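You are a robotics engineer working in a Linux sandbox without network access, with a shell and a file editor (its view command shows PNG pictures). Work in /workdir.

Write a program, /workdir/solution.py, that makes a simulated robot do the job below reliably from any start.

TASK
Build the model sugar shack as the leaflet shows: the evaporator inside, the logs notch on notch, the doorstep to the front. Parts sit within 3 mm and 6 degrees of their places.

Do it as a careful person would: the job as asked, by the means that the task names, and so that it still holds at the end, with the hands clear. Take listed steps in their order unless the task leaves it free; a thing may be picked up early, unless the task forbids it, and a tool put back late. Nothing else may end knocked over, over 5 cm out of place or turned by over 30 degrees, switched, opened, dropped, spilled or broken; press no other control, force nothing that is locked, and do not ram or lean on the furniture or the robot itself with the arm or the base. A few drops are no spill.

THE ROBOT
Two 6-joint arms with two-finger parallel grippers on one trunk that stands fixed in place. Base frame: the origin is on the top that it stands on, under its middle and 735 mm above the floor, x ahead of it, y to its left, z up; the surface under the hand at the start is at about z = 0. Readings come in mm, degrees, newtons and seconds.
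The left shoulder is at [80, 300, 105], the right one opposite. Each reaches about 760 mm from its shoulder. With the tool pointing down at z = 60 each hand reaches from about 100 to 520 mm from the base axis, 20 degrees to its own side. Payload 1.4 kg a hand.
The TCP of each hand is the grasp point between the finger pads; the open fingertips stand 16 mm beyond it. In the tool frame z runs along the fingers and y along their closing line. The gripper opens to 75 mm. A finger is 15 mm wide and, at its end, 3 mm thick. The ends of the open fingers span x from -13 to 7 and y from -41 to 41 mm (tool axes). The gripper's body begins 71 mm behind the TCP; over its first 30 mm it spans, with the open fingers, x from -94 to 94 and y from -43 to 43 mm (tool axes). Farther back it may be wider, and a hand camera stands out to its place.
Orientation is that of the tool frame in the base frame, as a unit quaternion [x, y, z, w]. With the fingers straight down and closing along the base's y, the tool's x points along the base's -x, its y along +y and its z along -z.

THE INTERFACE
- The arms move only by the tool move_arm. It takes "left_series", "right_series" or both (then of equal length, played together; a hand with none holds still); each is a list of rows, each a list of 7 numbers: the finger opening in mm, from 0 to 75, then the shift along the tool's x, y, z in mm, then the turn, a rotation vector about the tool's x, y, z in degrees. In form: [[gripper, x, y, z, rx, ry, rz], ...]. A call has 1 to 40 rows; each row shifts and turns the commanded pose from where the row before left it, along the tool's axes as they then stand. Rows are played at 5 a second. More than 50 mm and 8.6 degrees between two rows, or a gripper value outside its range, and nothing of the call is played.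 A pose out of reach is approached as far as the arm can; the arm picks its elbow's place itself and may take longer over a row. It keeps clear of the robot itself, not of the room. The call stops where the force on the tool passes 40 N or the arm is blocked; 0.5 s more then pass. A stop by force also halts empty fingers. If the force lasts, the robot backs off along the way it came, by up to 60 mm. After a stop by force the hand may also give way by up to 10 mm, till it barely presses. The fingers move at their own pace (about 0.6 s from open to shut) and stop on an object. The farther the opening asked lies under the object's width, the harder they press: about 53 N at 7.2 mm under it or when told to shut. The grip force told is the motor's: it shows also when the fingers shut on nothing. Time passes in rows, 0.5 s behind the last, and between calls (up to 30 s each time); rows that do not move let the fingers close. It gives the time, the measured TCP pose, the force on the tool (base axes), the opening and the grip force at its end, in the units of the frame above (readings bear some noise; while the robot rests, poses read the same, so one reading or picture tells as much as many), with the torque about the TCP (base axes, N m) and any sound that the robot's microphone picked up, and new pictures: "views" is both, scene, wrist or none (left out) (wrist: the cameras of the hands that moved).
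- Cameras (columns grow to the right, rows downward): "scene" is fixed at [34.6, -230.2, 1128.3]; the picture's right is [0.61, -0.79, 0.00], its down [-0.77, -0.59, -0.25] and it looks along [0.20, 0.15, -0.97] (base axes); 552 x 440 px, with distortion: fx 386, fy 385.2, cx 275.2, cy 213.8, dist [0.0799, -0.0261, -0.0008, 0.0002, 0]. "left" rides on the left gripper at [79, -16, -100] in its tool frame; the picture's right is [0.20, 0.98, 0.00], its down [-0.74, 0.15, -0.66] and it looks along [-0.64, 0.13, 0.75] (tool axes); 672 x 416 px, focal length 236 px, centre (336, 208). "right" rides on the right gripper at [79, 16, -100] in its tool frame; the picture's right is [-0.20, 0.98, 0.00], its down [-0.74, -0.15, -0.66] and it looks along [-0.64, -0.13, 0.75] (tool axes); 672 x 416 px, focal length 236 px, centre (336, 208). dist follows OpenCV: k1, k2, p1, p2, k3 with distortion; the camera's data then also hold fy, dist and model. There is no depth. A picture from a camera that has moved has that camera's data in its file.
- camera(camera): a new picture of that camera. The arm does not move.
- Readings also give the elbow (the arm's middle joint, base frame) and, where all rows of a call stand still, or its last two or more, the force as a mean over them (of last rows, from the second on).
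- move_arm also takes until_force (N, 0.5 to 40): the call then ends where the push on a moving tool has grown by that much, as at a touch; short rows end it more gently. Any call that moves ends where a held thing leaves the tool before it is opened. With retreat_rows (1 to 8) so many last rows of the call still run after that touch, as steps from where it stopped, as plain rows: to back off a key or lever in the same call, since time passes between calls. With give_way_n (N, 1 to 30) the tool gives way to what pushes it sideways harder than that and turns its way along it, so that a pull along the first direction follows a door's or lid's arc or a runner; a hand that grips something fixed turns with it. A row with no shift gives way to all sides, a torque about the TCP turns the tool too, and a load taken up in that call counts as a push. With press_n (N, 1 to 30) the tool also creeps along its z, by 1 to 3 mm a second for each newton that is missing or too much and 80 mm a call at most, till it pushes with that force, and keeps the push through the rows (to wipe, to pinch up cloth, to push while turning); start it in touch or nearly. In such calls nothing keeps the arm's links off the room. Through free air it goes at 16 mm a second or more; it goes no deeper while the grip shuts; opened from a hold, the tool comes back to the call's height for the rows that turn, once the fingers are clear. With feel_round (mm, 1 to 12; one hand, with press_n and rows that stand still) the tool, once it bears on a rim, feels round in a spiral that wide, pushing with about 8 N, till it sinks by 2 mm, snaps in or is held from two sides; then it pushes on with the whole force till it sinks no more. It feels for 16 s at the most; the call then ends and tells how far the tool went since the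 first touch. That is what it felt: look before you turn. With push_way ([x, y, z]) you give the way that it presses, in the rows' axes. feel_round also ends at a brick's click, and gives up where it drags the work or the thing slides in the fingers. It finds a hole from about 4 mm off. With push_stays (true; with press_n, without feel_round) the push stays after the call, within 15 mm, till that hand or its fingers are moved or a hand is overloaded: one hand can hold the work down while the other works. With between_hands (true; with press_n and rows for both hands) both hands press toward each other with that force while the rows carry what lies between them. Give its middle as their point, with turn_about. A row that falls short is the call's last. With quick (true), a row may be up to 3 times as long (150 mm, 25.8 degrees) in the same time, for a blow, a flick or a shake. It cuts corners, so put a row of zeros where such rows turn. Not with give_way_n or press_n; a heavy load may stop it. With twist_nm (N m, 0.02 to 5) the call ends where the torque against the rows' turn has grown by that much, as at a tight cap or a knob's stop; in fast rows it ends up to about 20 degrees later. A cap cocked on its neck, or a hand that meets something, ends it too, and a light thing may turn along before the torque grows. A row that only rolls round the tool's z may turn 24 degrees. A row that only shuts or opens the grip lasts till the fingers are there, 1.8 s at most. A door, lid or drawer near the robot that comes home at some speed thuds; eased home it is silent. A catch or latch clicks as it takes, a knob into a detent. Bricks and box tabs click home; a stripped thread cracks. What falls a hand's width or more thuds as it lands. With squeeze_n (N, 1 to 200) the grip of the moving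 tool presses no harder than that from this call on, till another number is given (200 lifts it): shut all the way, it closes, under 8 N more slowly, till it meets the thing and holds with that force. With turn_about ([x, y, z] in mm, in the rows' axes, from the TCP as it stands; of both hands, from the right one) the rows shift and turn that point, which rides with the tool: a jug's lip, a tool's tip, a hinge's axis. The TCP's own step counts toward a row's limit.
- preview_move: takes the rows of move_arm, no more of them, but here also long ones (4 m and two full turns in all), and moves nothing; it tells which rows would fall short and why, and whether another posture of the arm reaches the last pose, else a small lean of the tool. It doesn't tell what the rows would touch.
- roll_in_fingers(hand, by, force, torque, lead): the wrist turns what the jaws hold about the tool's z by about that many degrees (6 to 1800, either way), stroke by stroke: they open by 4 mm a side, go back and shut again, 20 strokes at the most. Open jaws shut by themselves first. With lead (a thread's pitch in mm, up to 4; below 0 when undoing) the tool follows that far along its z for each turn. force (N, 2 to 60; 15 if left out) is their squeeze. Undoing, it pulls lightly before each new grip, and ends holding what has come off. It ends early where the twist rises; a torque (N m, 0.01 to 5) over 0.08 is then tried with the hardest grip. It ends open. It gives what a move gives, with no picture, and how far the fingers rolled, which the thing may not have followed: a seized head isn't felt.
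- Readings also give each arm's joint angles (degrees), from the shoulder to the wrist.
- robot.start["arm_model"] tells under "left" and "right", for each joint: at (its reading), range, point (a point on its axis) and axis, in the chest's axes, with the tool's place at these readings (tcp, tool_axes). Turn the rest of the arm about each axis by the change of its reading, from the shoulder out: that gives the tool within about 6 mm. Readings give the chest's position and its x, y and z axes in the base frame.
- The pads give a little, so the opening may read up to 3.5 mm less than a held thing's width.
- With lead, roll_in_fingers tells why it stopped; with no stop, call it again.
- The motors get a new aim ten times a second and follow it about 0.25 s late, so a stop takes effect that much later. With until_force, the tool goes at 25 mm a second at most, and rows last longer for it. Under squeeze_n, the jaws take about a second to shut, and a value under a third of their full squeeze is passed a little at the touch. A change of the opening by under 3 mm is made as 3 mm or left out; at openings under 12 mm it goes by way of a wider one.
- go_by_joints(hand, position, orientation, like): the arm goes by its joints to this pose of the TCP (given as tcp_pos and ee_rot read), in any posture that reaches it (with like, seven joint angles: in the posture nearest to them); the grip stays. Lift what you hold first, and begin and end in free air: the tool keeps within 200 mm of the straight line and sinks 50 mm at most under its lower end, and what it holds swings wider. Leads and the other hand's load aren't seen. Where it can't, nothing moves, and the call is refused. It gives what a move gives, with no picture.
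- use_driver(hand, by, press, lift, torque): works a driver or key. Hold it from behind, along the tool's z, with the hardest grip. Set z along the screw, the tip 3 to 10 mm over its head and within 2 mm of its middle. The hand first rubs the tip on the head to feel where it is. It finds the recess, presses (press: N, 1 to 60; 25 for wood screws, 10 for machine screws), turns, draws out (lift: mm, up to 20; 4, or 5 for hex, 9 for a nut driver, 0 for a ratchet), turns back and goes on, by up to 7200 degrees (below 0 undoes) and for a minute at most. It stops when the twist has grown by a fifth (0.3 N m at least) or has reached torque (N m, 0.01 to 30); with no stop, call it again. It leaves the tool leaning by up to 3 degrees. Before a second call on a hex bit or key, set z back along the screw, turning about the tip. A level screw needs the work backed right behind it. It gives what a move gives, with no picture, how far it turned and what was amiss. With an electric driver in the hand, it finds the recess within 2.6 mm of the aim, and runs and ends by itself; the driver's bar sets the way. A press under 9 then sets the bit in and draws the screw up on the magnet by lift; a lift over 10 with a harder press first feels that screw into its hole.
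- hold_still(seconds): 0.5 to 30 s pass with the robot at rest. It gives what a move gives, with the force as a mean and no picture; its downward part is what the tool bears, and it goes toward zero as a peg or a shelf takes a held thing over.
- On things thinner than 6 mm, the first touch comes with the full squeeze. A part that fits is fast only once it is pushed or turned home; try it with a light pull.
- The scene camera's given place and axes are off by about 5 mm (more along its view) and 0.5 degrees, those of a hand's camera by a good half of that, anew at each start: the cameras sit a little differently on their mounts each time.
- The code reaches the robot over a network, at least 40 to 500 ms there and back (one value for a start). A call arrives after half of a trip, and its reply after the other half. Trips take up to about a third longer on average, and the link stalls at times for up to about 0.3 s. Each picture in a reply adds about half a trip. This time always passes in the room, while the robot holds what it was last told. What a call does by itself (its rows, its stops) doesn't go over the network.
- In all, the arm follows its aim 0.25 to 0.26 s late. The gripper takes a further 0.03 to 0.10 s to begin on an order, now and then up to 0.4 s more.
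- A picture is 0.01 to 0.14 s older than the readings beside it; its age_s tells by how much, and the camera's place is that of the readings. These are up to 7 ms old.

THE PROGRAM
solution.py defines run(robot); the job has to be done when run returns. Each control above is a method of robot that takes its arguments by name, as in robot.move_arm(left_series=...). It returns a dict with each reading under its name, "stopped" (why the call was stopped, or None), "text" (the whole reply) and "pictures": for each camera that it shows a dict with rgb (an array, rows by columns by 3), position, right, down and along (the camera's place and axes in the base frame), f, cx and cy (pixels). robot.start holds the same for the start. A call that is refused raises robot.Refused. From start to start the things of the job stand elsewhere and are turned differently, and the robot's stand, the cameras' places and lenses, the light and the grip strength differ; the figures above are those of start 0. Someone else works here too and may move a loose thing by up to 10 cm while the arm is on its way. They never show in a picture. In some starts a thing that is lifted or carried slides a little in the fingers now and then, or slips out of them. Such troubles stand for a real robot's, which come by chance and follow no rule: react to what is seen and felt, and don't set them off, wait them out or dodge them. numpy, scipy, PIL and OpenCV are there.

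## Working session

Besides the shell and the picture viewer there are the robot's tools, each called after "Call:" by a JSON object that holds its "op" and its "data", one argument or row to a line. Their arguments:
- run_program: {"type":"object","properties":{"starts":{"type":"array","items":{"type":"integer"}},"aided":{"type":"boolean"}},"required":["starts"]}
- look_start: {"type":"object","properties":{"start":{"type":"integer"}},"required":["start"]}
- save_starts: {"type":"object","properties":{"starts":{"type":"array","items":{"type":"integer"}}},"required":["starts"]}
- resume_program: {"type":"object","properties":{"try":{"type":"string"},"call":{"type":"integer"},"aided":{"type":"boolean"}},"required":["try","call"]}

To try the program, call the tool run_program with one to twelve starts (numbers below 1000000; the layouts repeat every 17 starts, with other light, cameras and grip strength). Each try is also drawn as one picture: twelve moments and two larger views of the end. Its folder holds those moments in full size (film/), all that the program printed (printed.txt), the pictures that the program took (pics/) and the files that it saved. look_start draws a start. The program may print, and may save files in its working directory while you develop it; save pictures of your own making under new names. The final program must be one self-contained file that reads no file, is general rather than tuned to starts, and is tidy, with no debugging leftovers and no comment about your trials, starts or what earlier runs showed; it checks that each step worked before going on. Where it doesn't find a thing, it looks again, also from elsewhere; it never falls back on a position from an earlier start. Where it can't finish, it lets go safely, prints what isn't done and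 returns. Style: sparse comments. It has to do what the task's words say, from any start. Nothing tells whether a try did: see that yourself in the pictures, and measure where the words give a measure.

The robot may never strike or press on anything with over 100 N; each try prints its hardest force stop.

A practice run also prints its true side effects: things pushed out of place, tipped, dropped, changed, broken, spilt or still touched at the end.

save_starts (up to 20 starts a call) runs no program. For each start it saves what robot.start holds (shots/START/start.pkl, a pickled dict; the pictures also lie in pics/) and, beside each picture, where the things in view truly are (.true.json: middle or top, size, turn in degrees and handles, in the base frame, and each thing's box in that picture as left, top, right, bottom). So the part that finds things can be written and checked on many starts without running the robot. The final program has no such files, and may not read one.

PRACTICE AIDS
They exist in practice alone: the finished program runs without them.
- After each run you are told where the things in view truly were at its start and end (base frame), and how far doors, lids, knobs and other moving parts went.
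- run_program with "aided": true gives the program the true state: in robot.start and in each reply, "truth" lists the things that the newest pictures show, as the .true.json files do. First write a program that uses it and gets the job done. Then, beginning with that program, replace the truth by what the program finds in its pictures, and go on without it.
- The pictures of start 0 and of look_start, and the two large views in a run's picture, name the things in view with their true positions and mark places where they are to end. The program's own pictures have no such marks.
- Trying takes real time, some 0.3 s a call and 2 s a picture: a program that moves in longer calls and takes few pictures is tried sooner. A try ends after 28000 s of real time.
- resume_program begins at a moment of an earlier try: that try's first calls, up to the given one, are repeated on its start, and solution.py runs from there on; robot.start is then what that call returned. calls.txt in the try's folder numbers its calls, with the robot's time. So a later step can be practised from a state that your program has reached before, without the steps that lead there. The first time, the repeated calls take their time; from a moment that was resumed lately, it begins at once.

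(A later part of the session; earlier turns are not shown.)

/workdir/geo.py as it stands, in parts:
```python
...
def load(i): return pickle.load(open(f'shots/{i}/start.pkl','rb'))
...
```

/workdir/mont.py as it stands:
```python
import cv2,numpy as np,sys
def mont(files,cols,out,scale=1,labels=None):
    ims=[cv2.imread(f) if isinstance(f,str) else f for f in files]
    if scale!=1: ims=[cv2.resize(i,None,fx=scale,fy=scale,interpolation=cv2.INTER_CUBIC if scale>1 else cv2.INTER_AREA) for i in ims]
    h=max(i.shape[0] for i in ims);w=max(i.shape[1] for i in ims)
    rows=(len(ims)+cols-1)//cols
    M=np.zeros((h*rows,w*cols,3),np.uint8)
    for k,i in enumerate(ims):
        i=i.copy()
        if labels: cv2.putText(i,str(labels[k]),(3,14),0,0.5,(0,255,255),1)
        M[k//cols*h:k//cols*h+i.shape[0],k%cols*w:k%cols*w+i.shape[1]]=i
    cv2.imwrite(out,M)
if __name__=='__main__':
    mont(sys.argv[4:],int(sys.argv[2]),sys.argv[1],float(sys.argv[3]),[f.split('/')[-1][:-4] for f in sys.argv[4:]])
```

Call:
{"op": "run_program", "data": {
  "starts": [5],
  "aided": true
}}

```text
start 5: the program ran to its end; ended at 357 s after 171 calls; force stops 0; side effects: none; picture: runs/006_start5/film.png
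truly, at the start (base frame, mm): model base middle [165.0, -37.0, 15.0], turned -88.0 degrees; short log middle [261.0, 343.0, 9.0], turned 4.0 degrees; short log middle [468.0, 361.0, 9.0], turned -6.0 degrees; long log middle [212.0, 228.0, 9.0], turned -82.0 degrees; long log middle [277.0, 174.0, 9.0], turned -78.0 degrees; short log middle [313.0, 384.0, 9.0], turned 3.0 degrees; short log middle [455.0, 414.0, 9.0], turned -10.0 degrees; long log middle [357.0, 249.0, 9.0], turned -80.0 degrees; long log middle [412.0, 248.0, 9.0], turned -90.0 degrees; short log middle [275.0, 445.0, 9.0], turned -23.0 degrees; short log middle [461.0, 466.0, 9.0], turned 1.0 degrees; long log middle [469.0, 244.0, 9.0], turned -88.0 degrees; long log middle [516.0, 237.0, 9.0], turned -91.0 degrees; gable middle [654.0, -373.0, 24.0], turned -122.0 degrees; gable middle [132.0, -308.0, 24.0], turned 177.0 degrees; red roof middle [395.0, 40.0, 33.0], turned -79.0 degrees
truly, at the end (base frame, mm): model base middle [165.0, -37.0, 15.0], turned -88.0 degrees; short log middle [261.0, 343.0, 9.0], turned 4.0 degrees; short log middle [468.0, 361.0, 9.0], turned -6.0 degrees; long log middle [212.0, 228.0, 9.0], turned -82.0 degrees; short log middle [455.0, 414.0, 9.0], turned -10.0 degrees; long log middle [357.0, 249.0, 9.0], turned -80.0 degrees; long log middle [412.0, 248.0, 9.0], turned -90.0 degrees; short log middle [275.0, 445.0, 9.0], turned -23.0 degrees; short log middle [461.0, 466.0, 9.0], turned 1.0 degrees; long log middle [469.0, 244.0, 9.0], turned -88.0 degrees; long log middle [516.0, 237.0, 9.0], turned -91.0 degrees; gable middle [654.0, -373.0, 24.0], turned -122.0 degrees; gable middle [132.0, -308.0, 24.0], turned 177.0 degrees; red roof middle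 [395.0, 40.0, 33.0], turned -79.0 degrees; white cupola middle [498.0, -322.0, 15.0], turned 125.0 degrees; model evaporator middle [244.0, -250.0, 17.0], turned 14.0 degrees
 60, 75]
[391, -278, 18.900000000000002] 62 [-30, -15, 0, 15, 45]
chim
[370, -430, 72.0] 65 []
[370, -430, 72.0] 85 [-75, -60, -45, -30, -15, 0, 15, 30]
cupola
[490, -328, 14.4] 35 [-75, -60, -45, -30, -15, 0, 15, 30, 45]
[490, -328, 14.4] 62 [-75, -60, 0]
[654, -373, 15] 45 []
[654, -373, 15] 72 [-45, 15, 30]
r 181.6 [ 400. -200.  235.] err [ 3.5 -0.   1.1] [ 0.1 -0.2 -0. ] F [2.7, -0.2, 3.3] None dq [-0.3  0.5 -0.5 -0.3 -0.3 -0.2]
r 184.1 [322. -50. 230.] err [ 0.4 -1.9  2.9] [ 0.3  0.  -1. ] F [0.4, -0.8, -0.3] None dq [-0.1 -0.5 -0.1  0.   0.6  0.8]
r 185.6 [322. -50. 155.] err [2.2 1.  3.2] [-0.3 -0.6  0.1] F [1.4, 0.6, 1.3] None dq [ 0.2  0.2 -0.8  0.5  0.3 -0.6]
l 188.9 [330.  60. 125.] err [-0.4  3.7  1.2] [ 0.  -0.5  0.8] F [-4.3, 4.5, -2.9] None dq [-0.3 -1.1  1.4 -0.6  0.3  0.5]
l 193.1 [330.  60. 125.] err [-0.2 -1.5 -4.3] [ 0.7  0.7 -1. ] F [4.1, -3.7, 1.8] None dq [ 0.3  1.2 -0.7  0.5  0.2 -0.6]
l 196.5 [330.  60. 125.] err [-0.6 -1.5 -3.3] [ 0.5  0.5 -0.5] F [1.3, -2.9, 0.2] None dq [ 0.3  0.7 -0.2  0.1  0.2 -0.1]
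l 199.7 [330.  60. 125.] err [-0.6 -1.5 -3.3] [ 0.5  0.5 -0.5] F [1.9, -1.9, 1.0] None dq [ 0.3  0.6 -0.1  0.1  0.2 -0.1]
l 203.8 [330.  60. 125.] err [0.  1.6 1.1] [-0.2 -0.2  0.6] F [-3.5, 4.3, -2.7] None dq [-0.2 -0.4  0.5 -0.2 -0.   0.3]
l 208.8 [330.  60. 125.] err [ 1.1  0.7 -4. ] [0.7 0.7 0.6] F [3.5, -3.0, 1.4] None dq [-0.3  1.1 -0.6  0.5 -0.   0.6]
l 213.0 [330.  60. 125.] err [11.5  3.4 -4.3] [ 0.8 -1.3  2.1] F [3.0, -0.1, 0.0] None dq [-1.2  1.2 -0.6 -0.9  1.5  1.1]
r 216.1 [322. -50. 230.] err [ -2.1  -4.  -10. ] [-1.5  1.1 -0.3] F [-3.7, -1.4, -4.5] None dq [ 0.   0.1  0.9  0.9  0.7 -0.3]
r 218.6 [ 400. -200.  235.] err [-0.7  3.3 -0.7] [ 0.1 -0.4  0.9] F [-2.3, 1.1, -4.5] None dq [ 0.4 -0.4  0.8 -0.9 -0.4 -0.4]
l 222.6 [400. 300. 235.] err [ 0.8 -1.1 -2.3] [ 0.3  0.4 -0.6] F [-0.3, -1.5, -1.2] None dq [ 0.2  0.3  0.1  0.  -0.  -0.4]
r 226.5 [ 200. -600.  235.] err [ 0.1  6.7 -5.4] [0.7 0.5 1. ] F [0.3, 3.0, -2.9] None dq [ 0.5 -0.9  1.3  0.4 -0.2 -0.3]
[357, 249, 9] 40 [-90, -75, -60, -45, -30, -15, 0, 15, 30, 45, 60, 75]
[357, 249, 9] 62 [-90, -75, -60, -45, -30, -15, 0, 15, 30, 45, 60]
[275, 445, 9] 40 [-45, -30, -15, 0, 15, 30, 45, 60, 75, 90, 105, 120]
[275, 445, 9] 62 [-30, -15, 0, 15, 30, 45, 60, 75, 90, 105]
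[395, 40, 30] 40 [-90, -75, -60, -45, -30, -15, 0, 15, 30]
[395, 40, 30] 65 [-105, -90, -75, -60, -45, -30, -15, 0, 15, 30]
[165, -37, 20] 40 [-90, -75, -60]
[165, -37, 20] 65 [-135, -120, -105, -90, -75]
```

```bash
cd /workdir; cat > rl.py <<'E'
import pickle,glob,cv2,numpy as np,os
def runlog(d):
    if not os.path.exists(d): d=glob.glob(f'/workdir/runs/{d}*')[0]
    f=open(d+'/log.pkl','rb');out=[]
    while True:
        try: out.append(pickle.load(f))
        except EOFError: break
    files={}
    for x in sorted(glob.glob(d+'/pics/*.png')):
        im=cv2.imread(x)[:,:,::-1].copy(); files[int(im.sum())]=(x,im)
    for n,kw,o in out:
        for c,p in (o.get('pictures') or {}).items():
            if p['sum'] in files: p['file'],p['rgb']=files[p['sum']]
    return out
def pics(L,cam=None):
    return [(o,c,p) for n,kw,o in L for c,p in (o.get('pictures') or {}).items() if (cam is None or c==cam) and 'rgb' in p]
E
python3 -c "
from rl import *
from mont import *
L=runlog('006')
seen={}
for n,kw,o in L:
    for t in o.get('truth',[]): seen[t['name']]=t
for t in seen.values(): print(t)
P=pics(L,'right')
print(len(P),len(pics(L,'left')),[(n,list(o.keys())) for n,kw,o in L if n=='camera'][:1])
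mont([p['rgb'][::-1,::-1,::-1] for o,c,p in P[:12]],3,'view/a.png',1,[p['file'][-13:] for o,c,p in P[:12]])
mont([p['rgb'][::-1,::-1,::-1] for o,c,p in P[12:24]],3,'view/b.png',1,[p['file'][-13:] for o,c,p in P[12:24]])
"
```

```text
{'name': 'model base', 'centre': [165.0, -37.0, 15.0], 'size': [224.0, 148.0, 31.0], 'yaw': -88.0, 'tilt': 0, 'foot_top_z': [0.0, 31.0]}
{'name': 'short log', 'centre': [461.0, 466.0, 9.0], 'size': [110.0, 18.0, 18.0], 'yaw': 1.0, 'tilt': 0, 'foot_top_z': [0.0, 18.0]}
{'name': 'long log', 'centre': [516.0, 237.0, 9.0], 'size': [150.0, 18.0, 18.0], 'yaw': -91.0, 'tilt': 0, 'foot_top_z': [0.0, 18.0]}
{'name': 'gable', 'centre': [132.0, -308.0, 24.0], 'size': [18.0, 110.0, 49.0], 'yaw': 177.0, 'tilt': 0, 'foot_top_z': [0.0, 49.0]}
{'name': 'red roof', 'centre': [395.0, 40.0, 33.0], 'size': [138.0, 128.0, 66.0], 'yaw': -79.0, 'tilt': 0, 'foot_top_z': [0.0, 66.0]}
32 24 [('camera', ['stopped', 'text', 'taken', 'truth', 'pictures'])]
```

View /workdir/view/a.png

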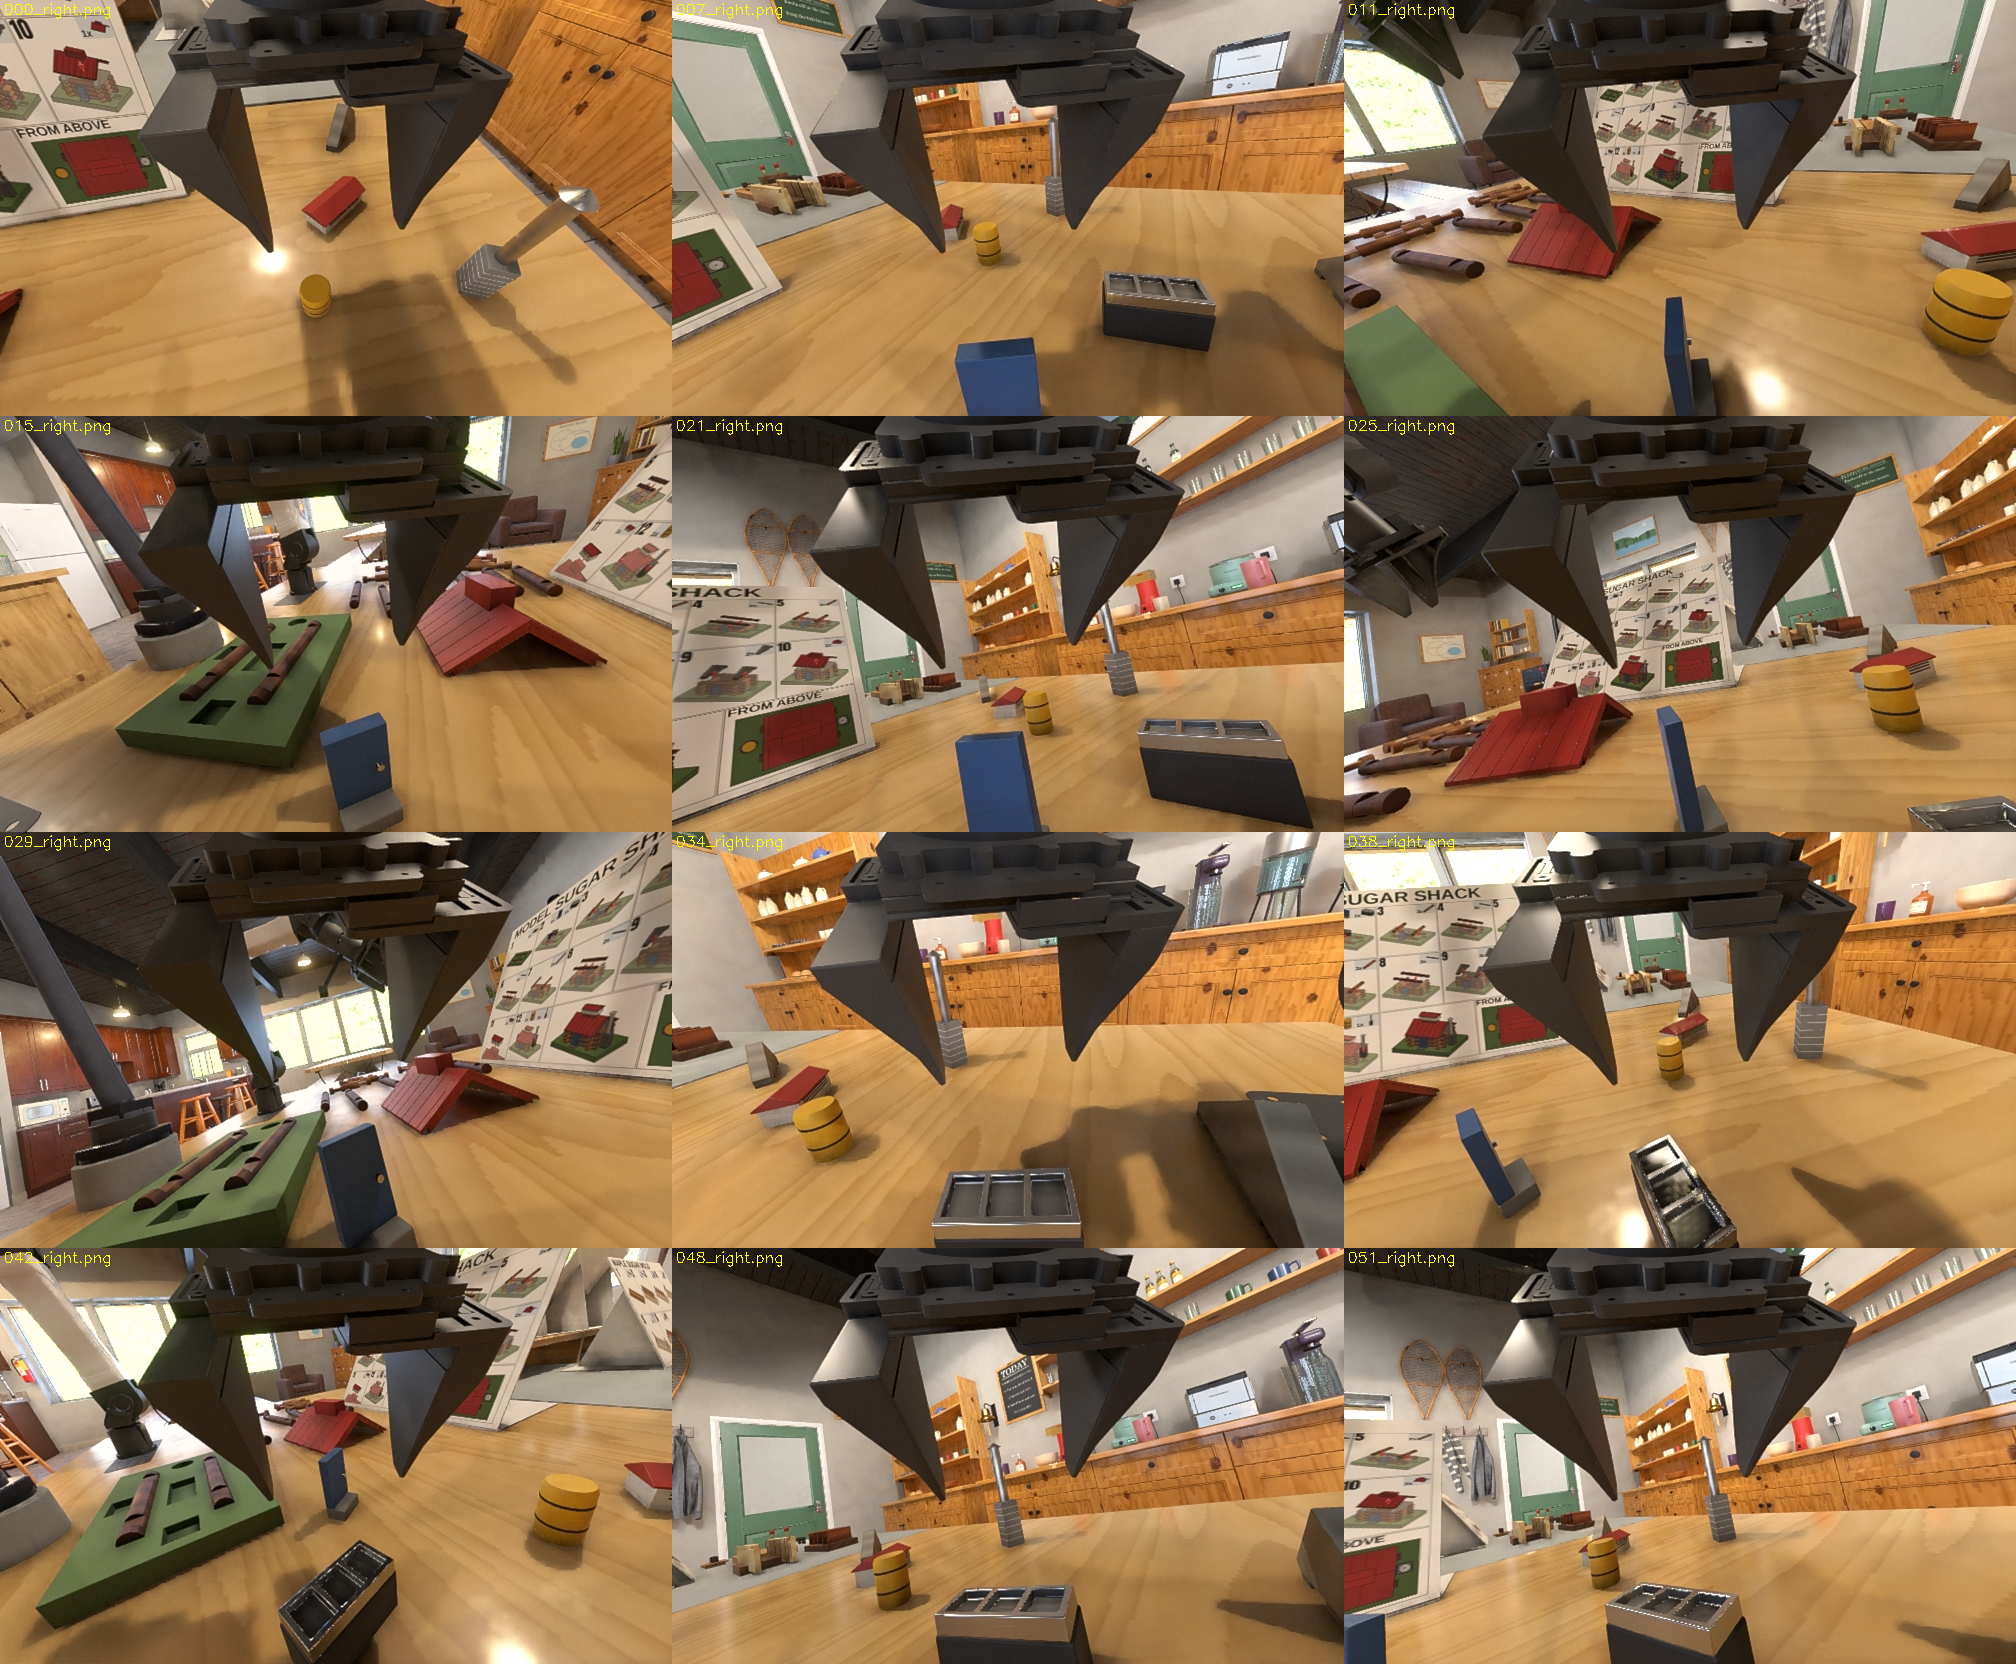

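View /workdir/view/b.png

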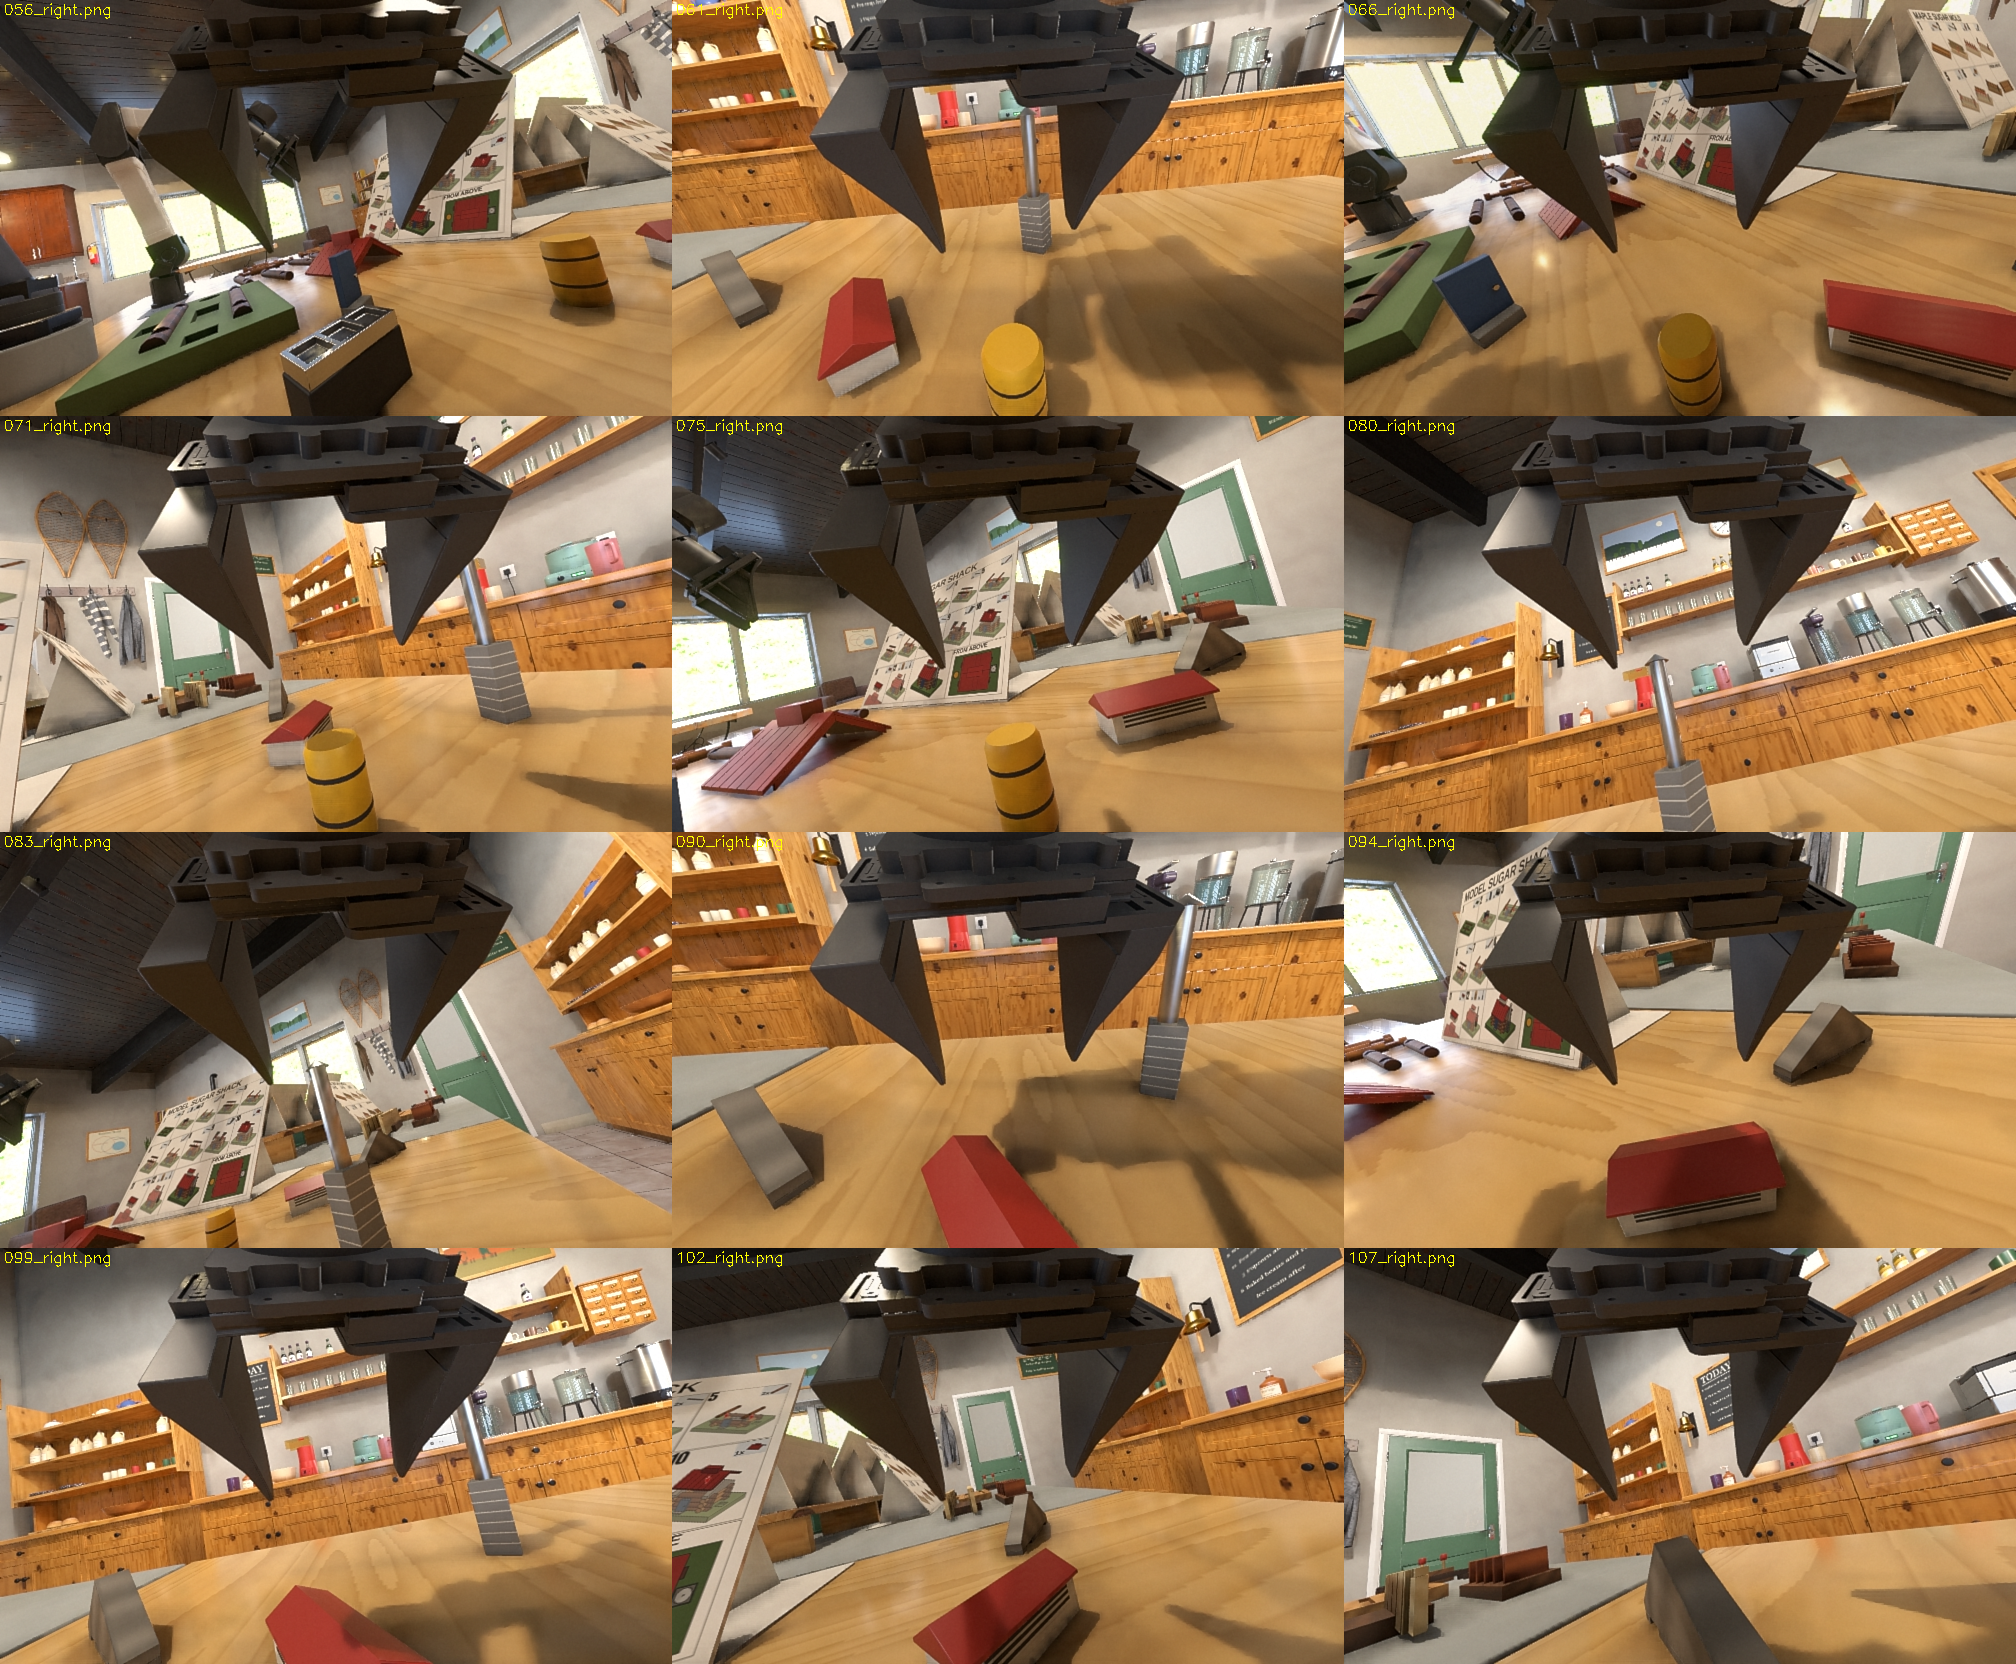

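```bash
cd /workdir; python3 -c "
from rl import *
from mont import *
L=runlog('006')
P=pics(L,'right')[24:]+pics(L,'left')[3:5]
mont([p['rgb'][::-1,::-1,::-1] for o,c,p in P[:12]],3,'view/a.png',1,[p['file'][-13:] for o,c,p in P[:12]])
P=pics(L,'left')[8:]
mont([p['rgb'][::-1,::-1,::-1][130:] for o,c,p in P],3,'view/b.png',1,[p['file'][-13:] for o,c,p in P])
"
```

```text
(no output)
```

View /workdir/view/a.png

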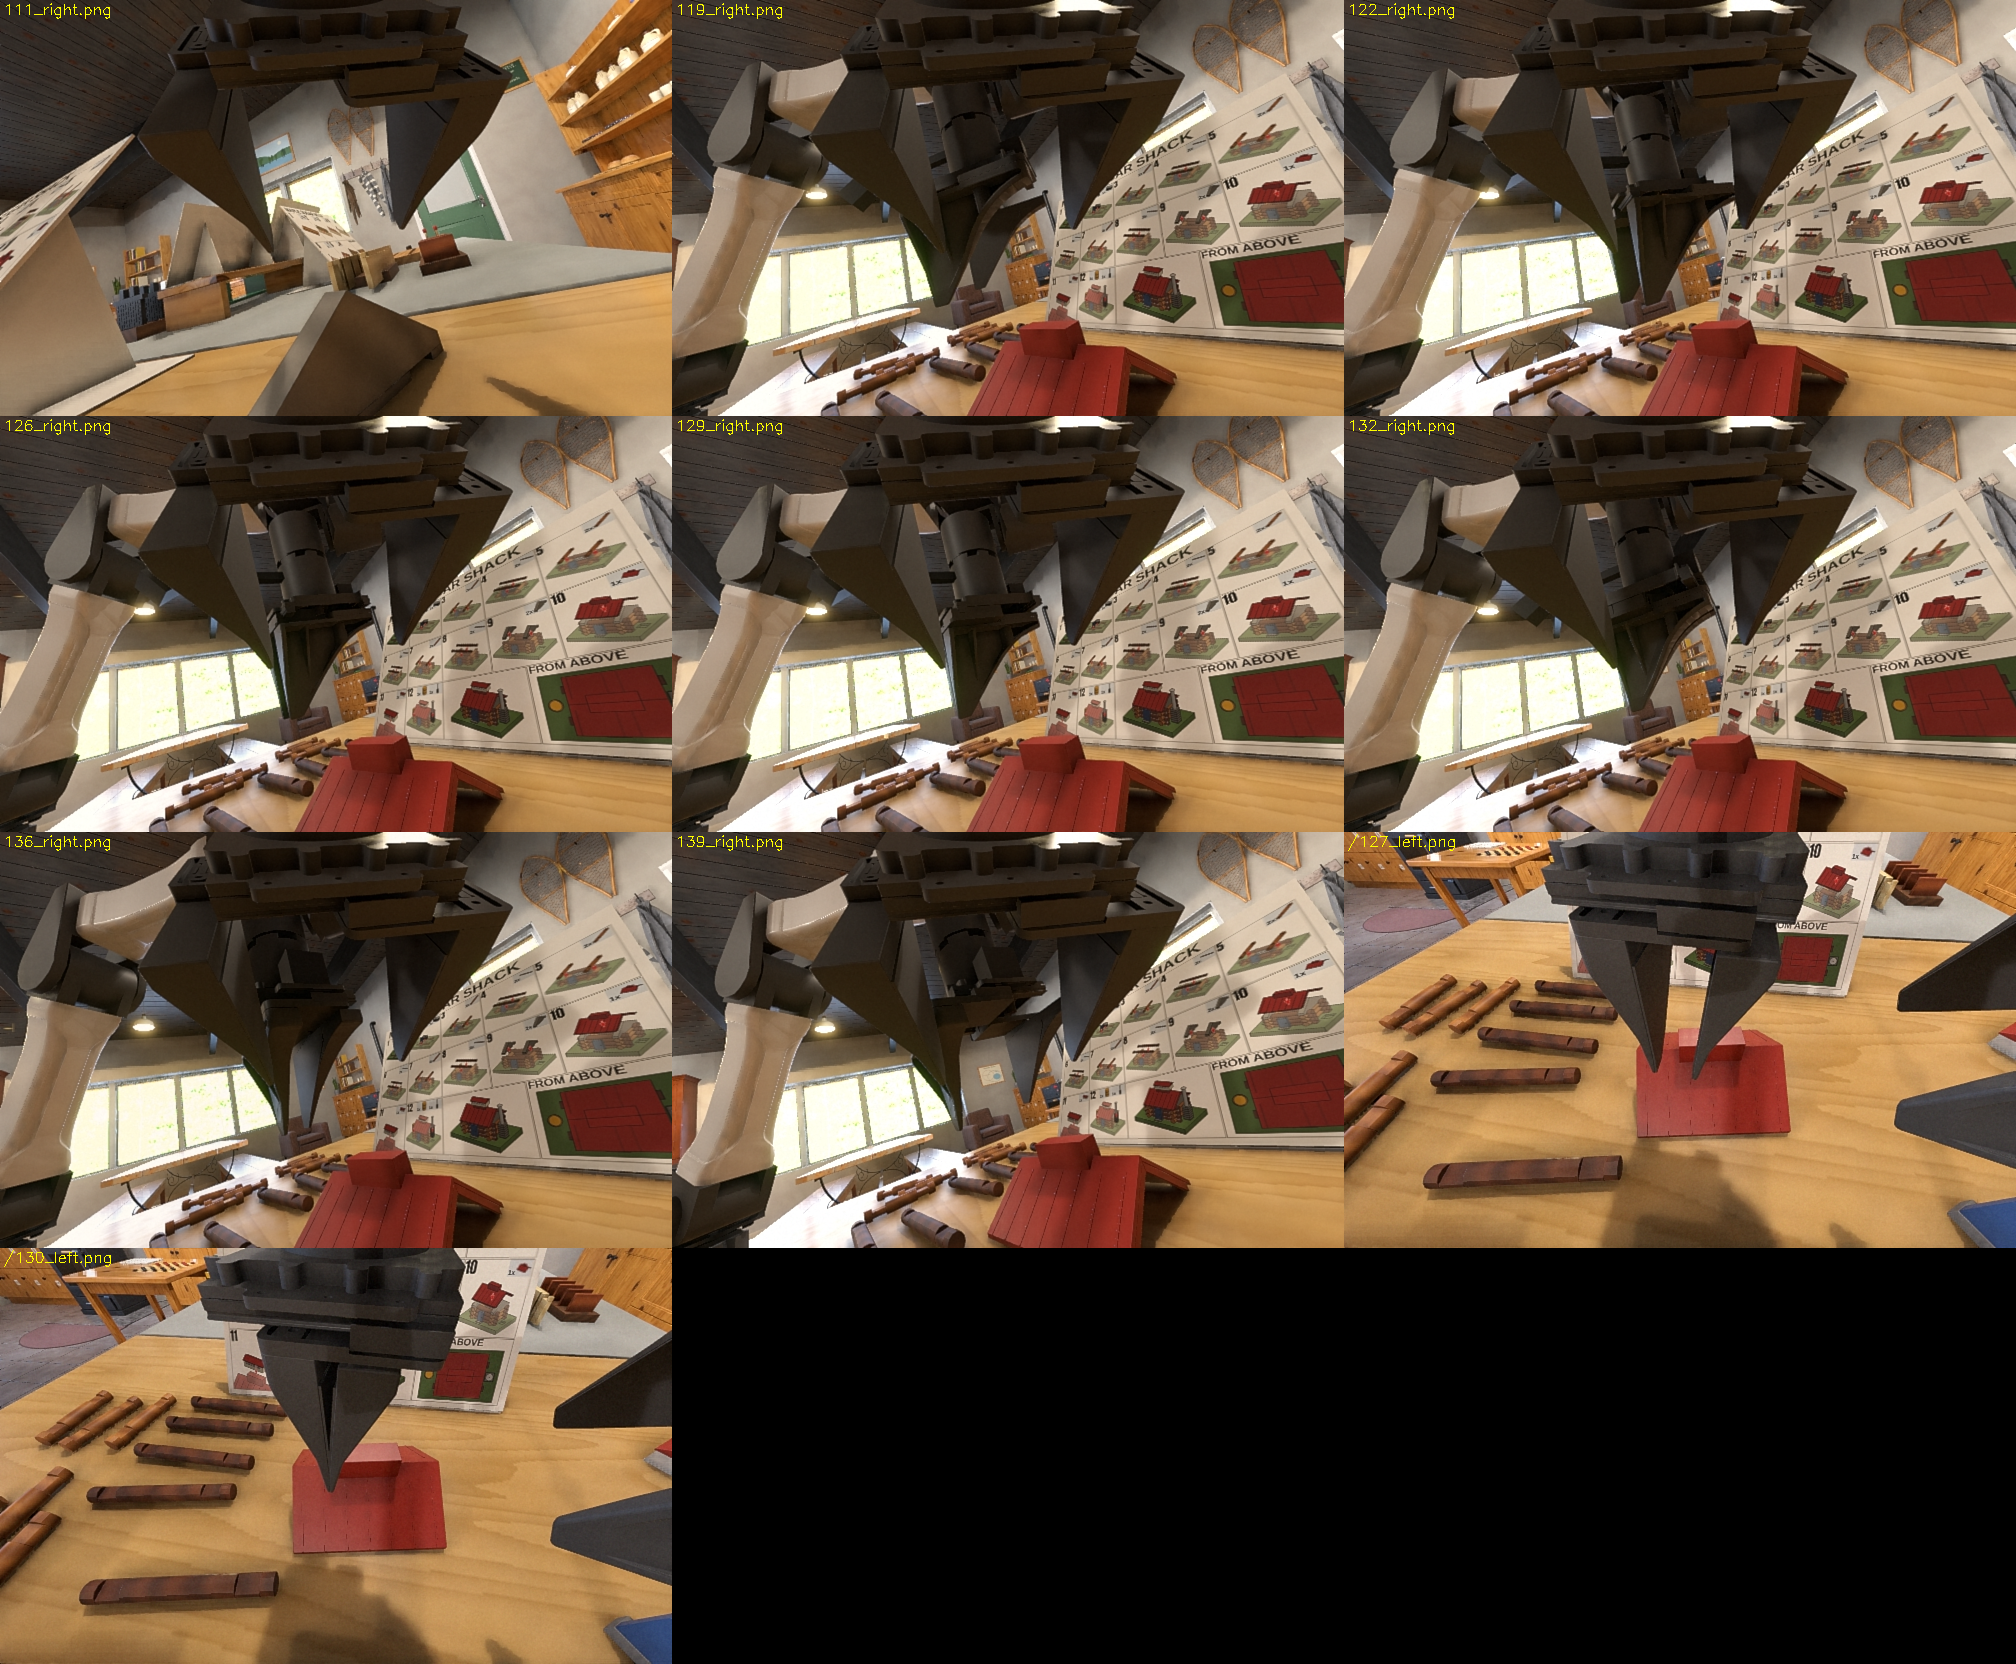

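View /workdir/view/b.png

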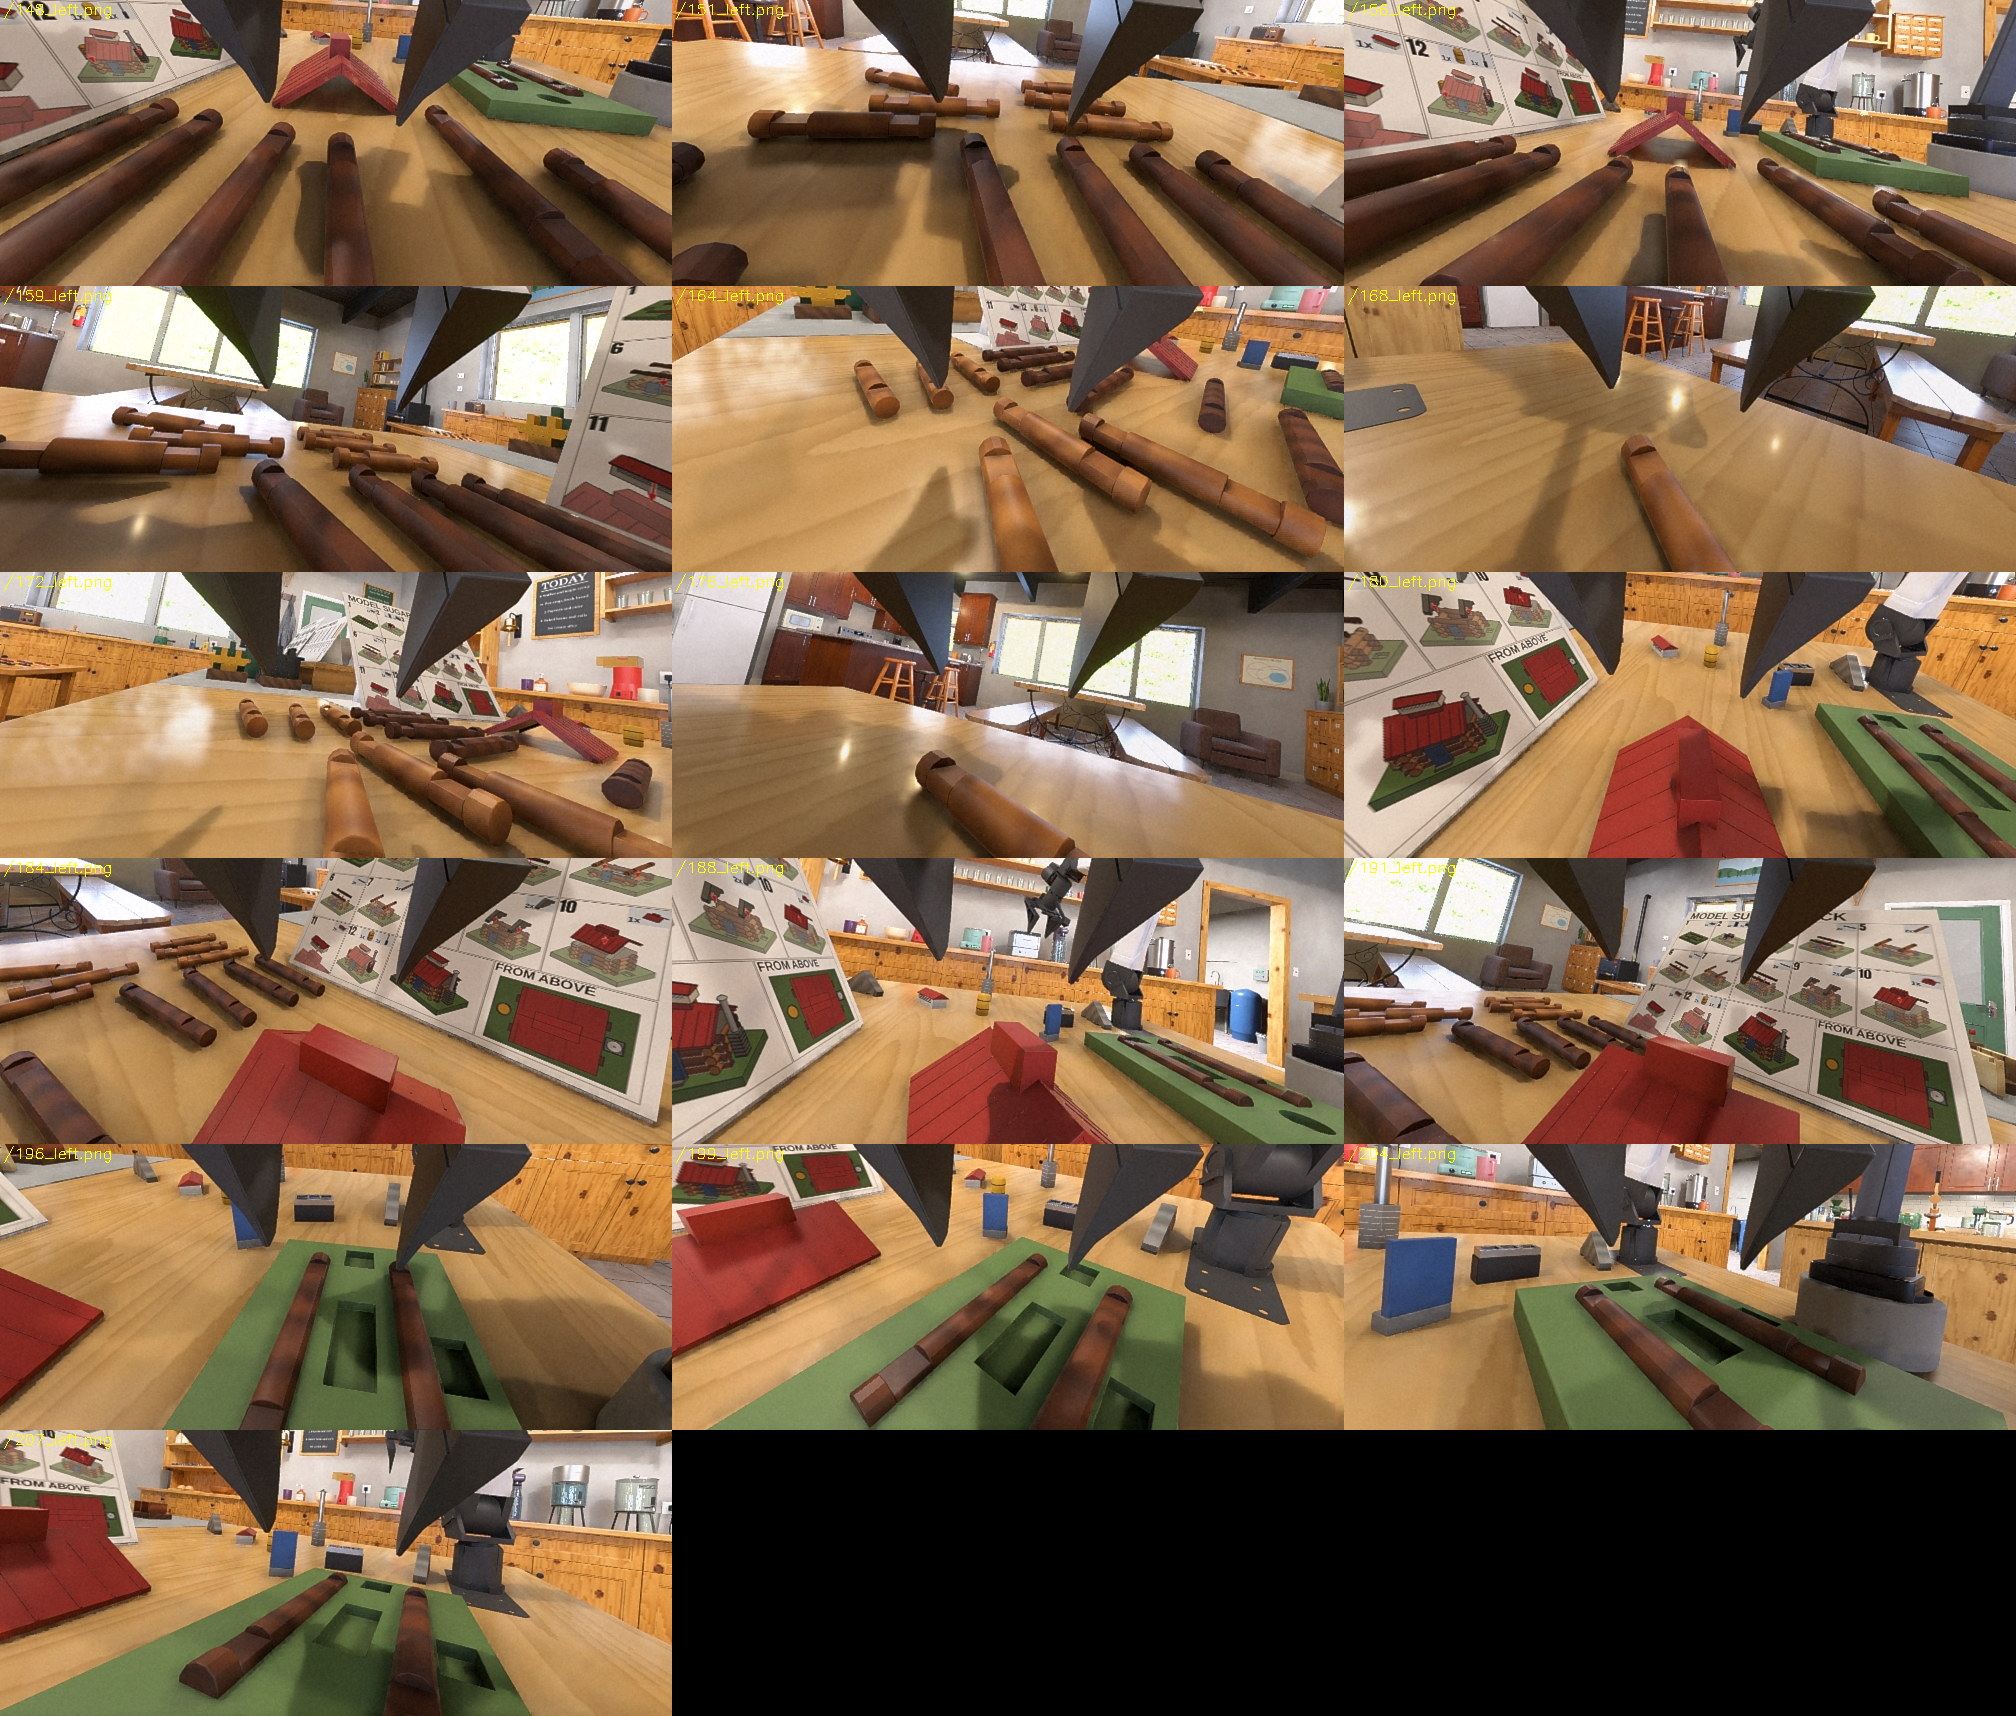

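```bash
cd /workdir; cat >> mont.py <<'E'
def crop(f,x0,y0,x1,y1,s=4,flip=True,gain=1):
    im=cv2.imread(f)
    if flip: im=im[::-1,::-1]
    im=(255*(im/255.)**(1/gain)).astype(np.uint8)
    return cv2.resize(im[y0:y1,x0:x1],None,fx=s,fy=s,interpolation=cv2.INTER_CUBIC)
E
python3 -c "
from mont import *
d='runs/006_start5/pics/'
mont([crop(d+'159_left.png',0,230,250,350,4,gain=1.5),crop(d+'172_left.png',310,276,560,416,4,gain=1.3),crop(d+'164_left.png',400,250,672,416,3.6,gain=1.2),crop(d+'199_left.png',160,260,410,416,4,gain=1.5),crop(d+'207_left.png',160,270,520,416,2.8,gain=1.5),crop(d+'029_right.png',370,200,560,320,5,gain=1.6)],2,'view/a.png')
"
```

```text
(no output)
```

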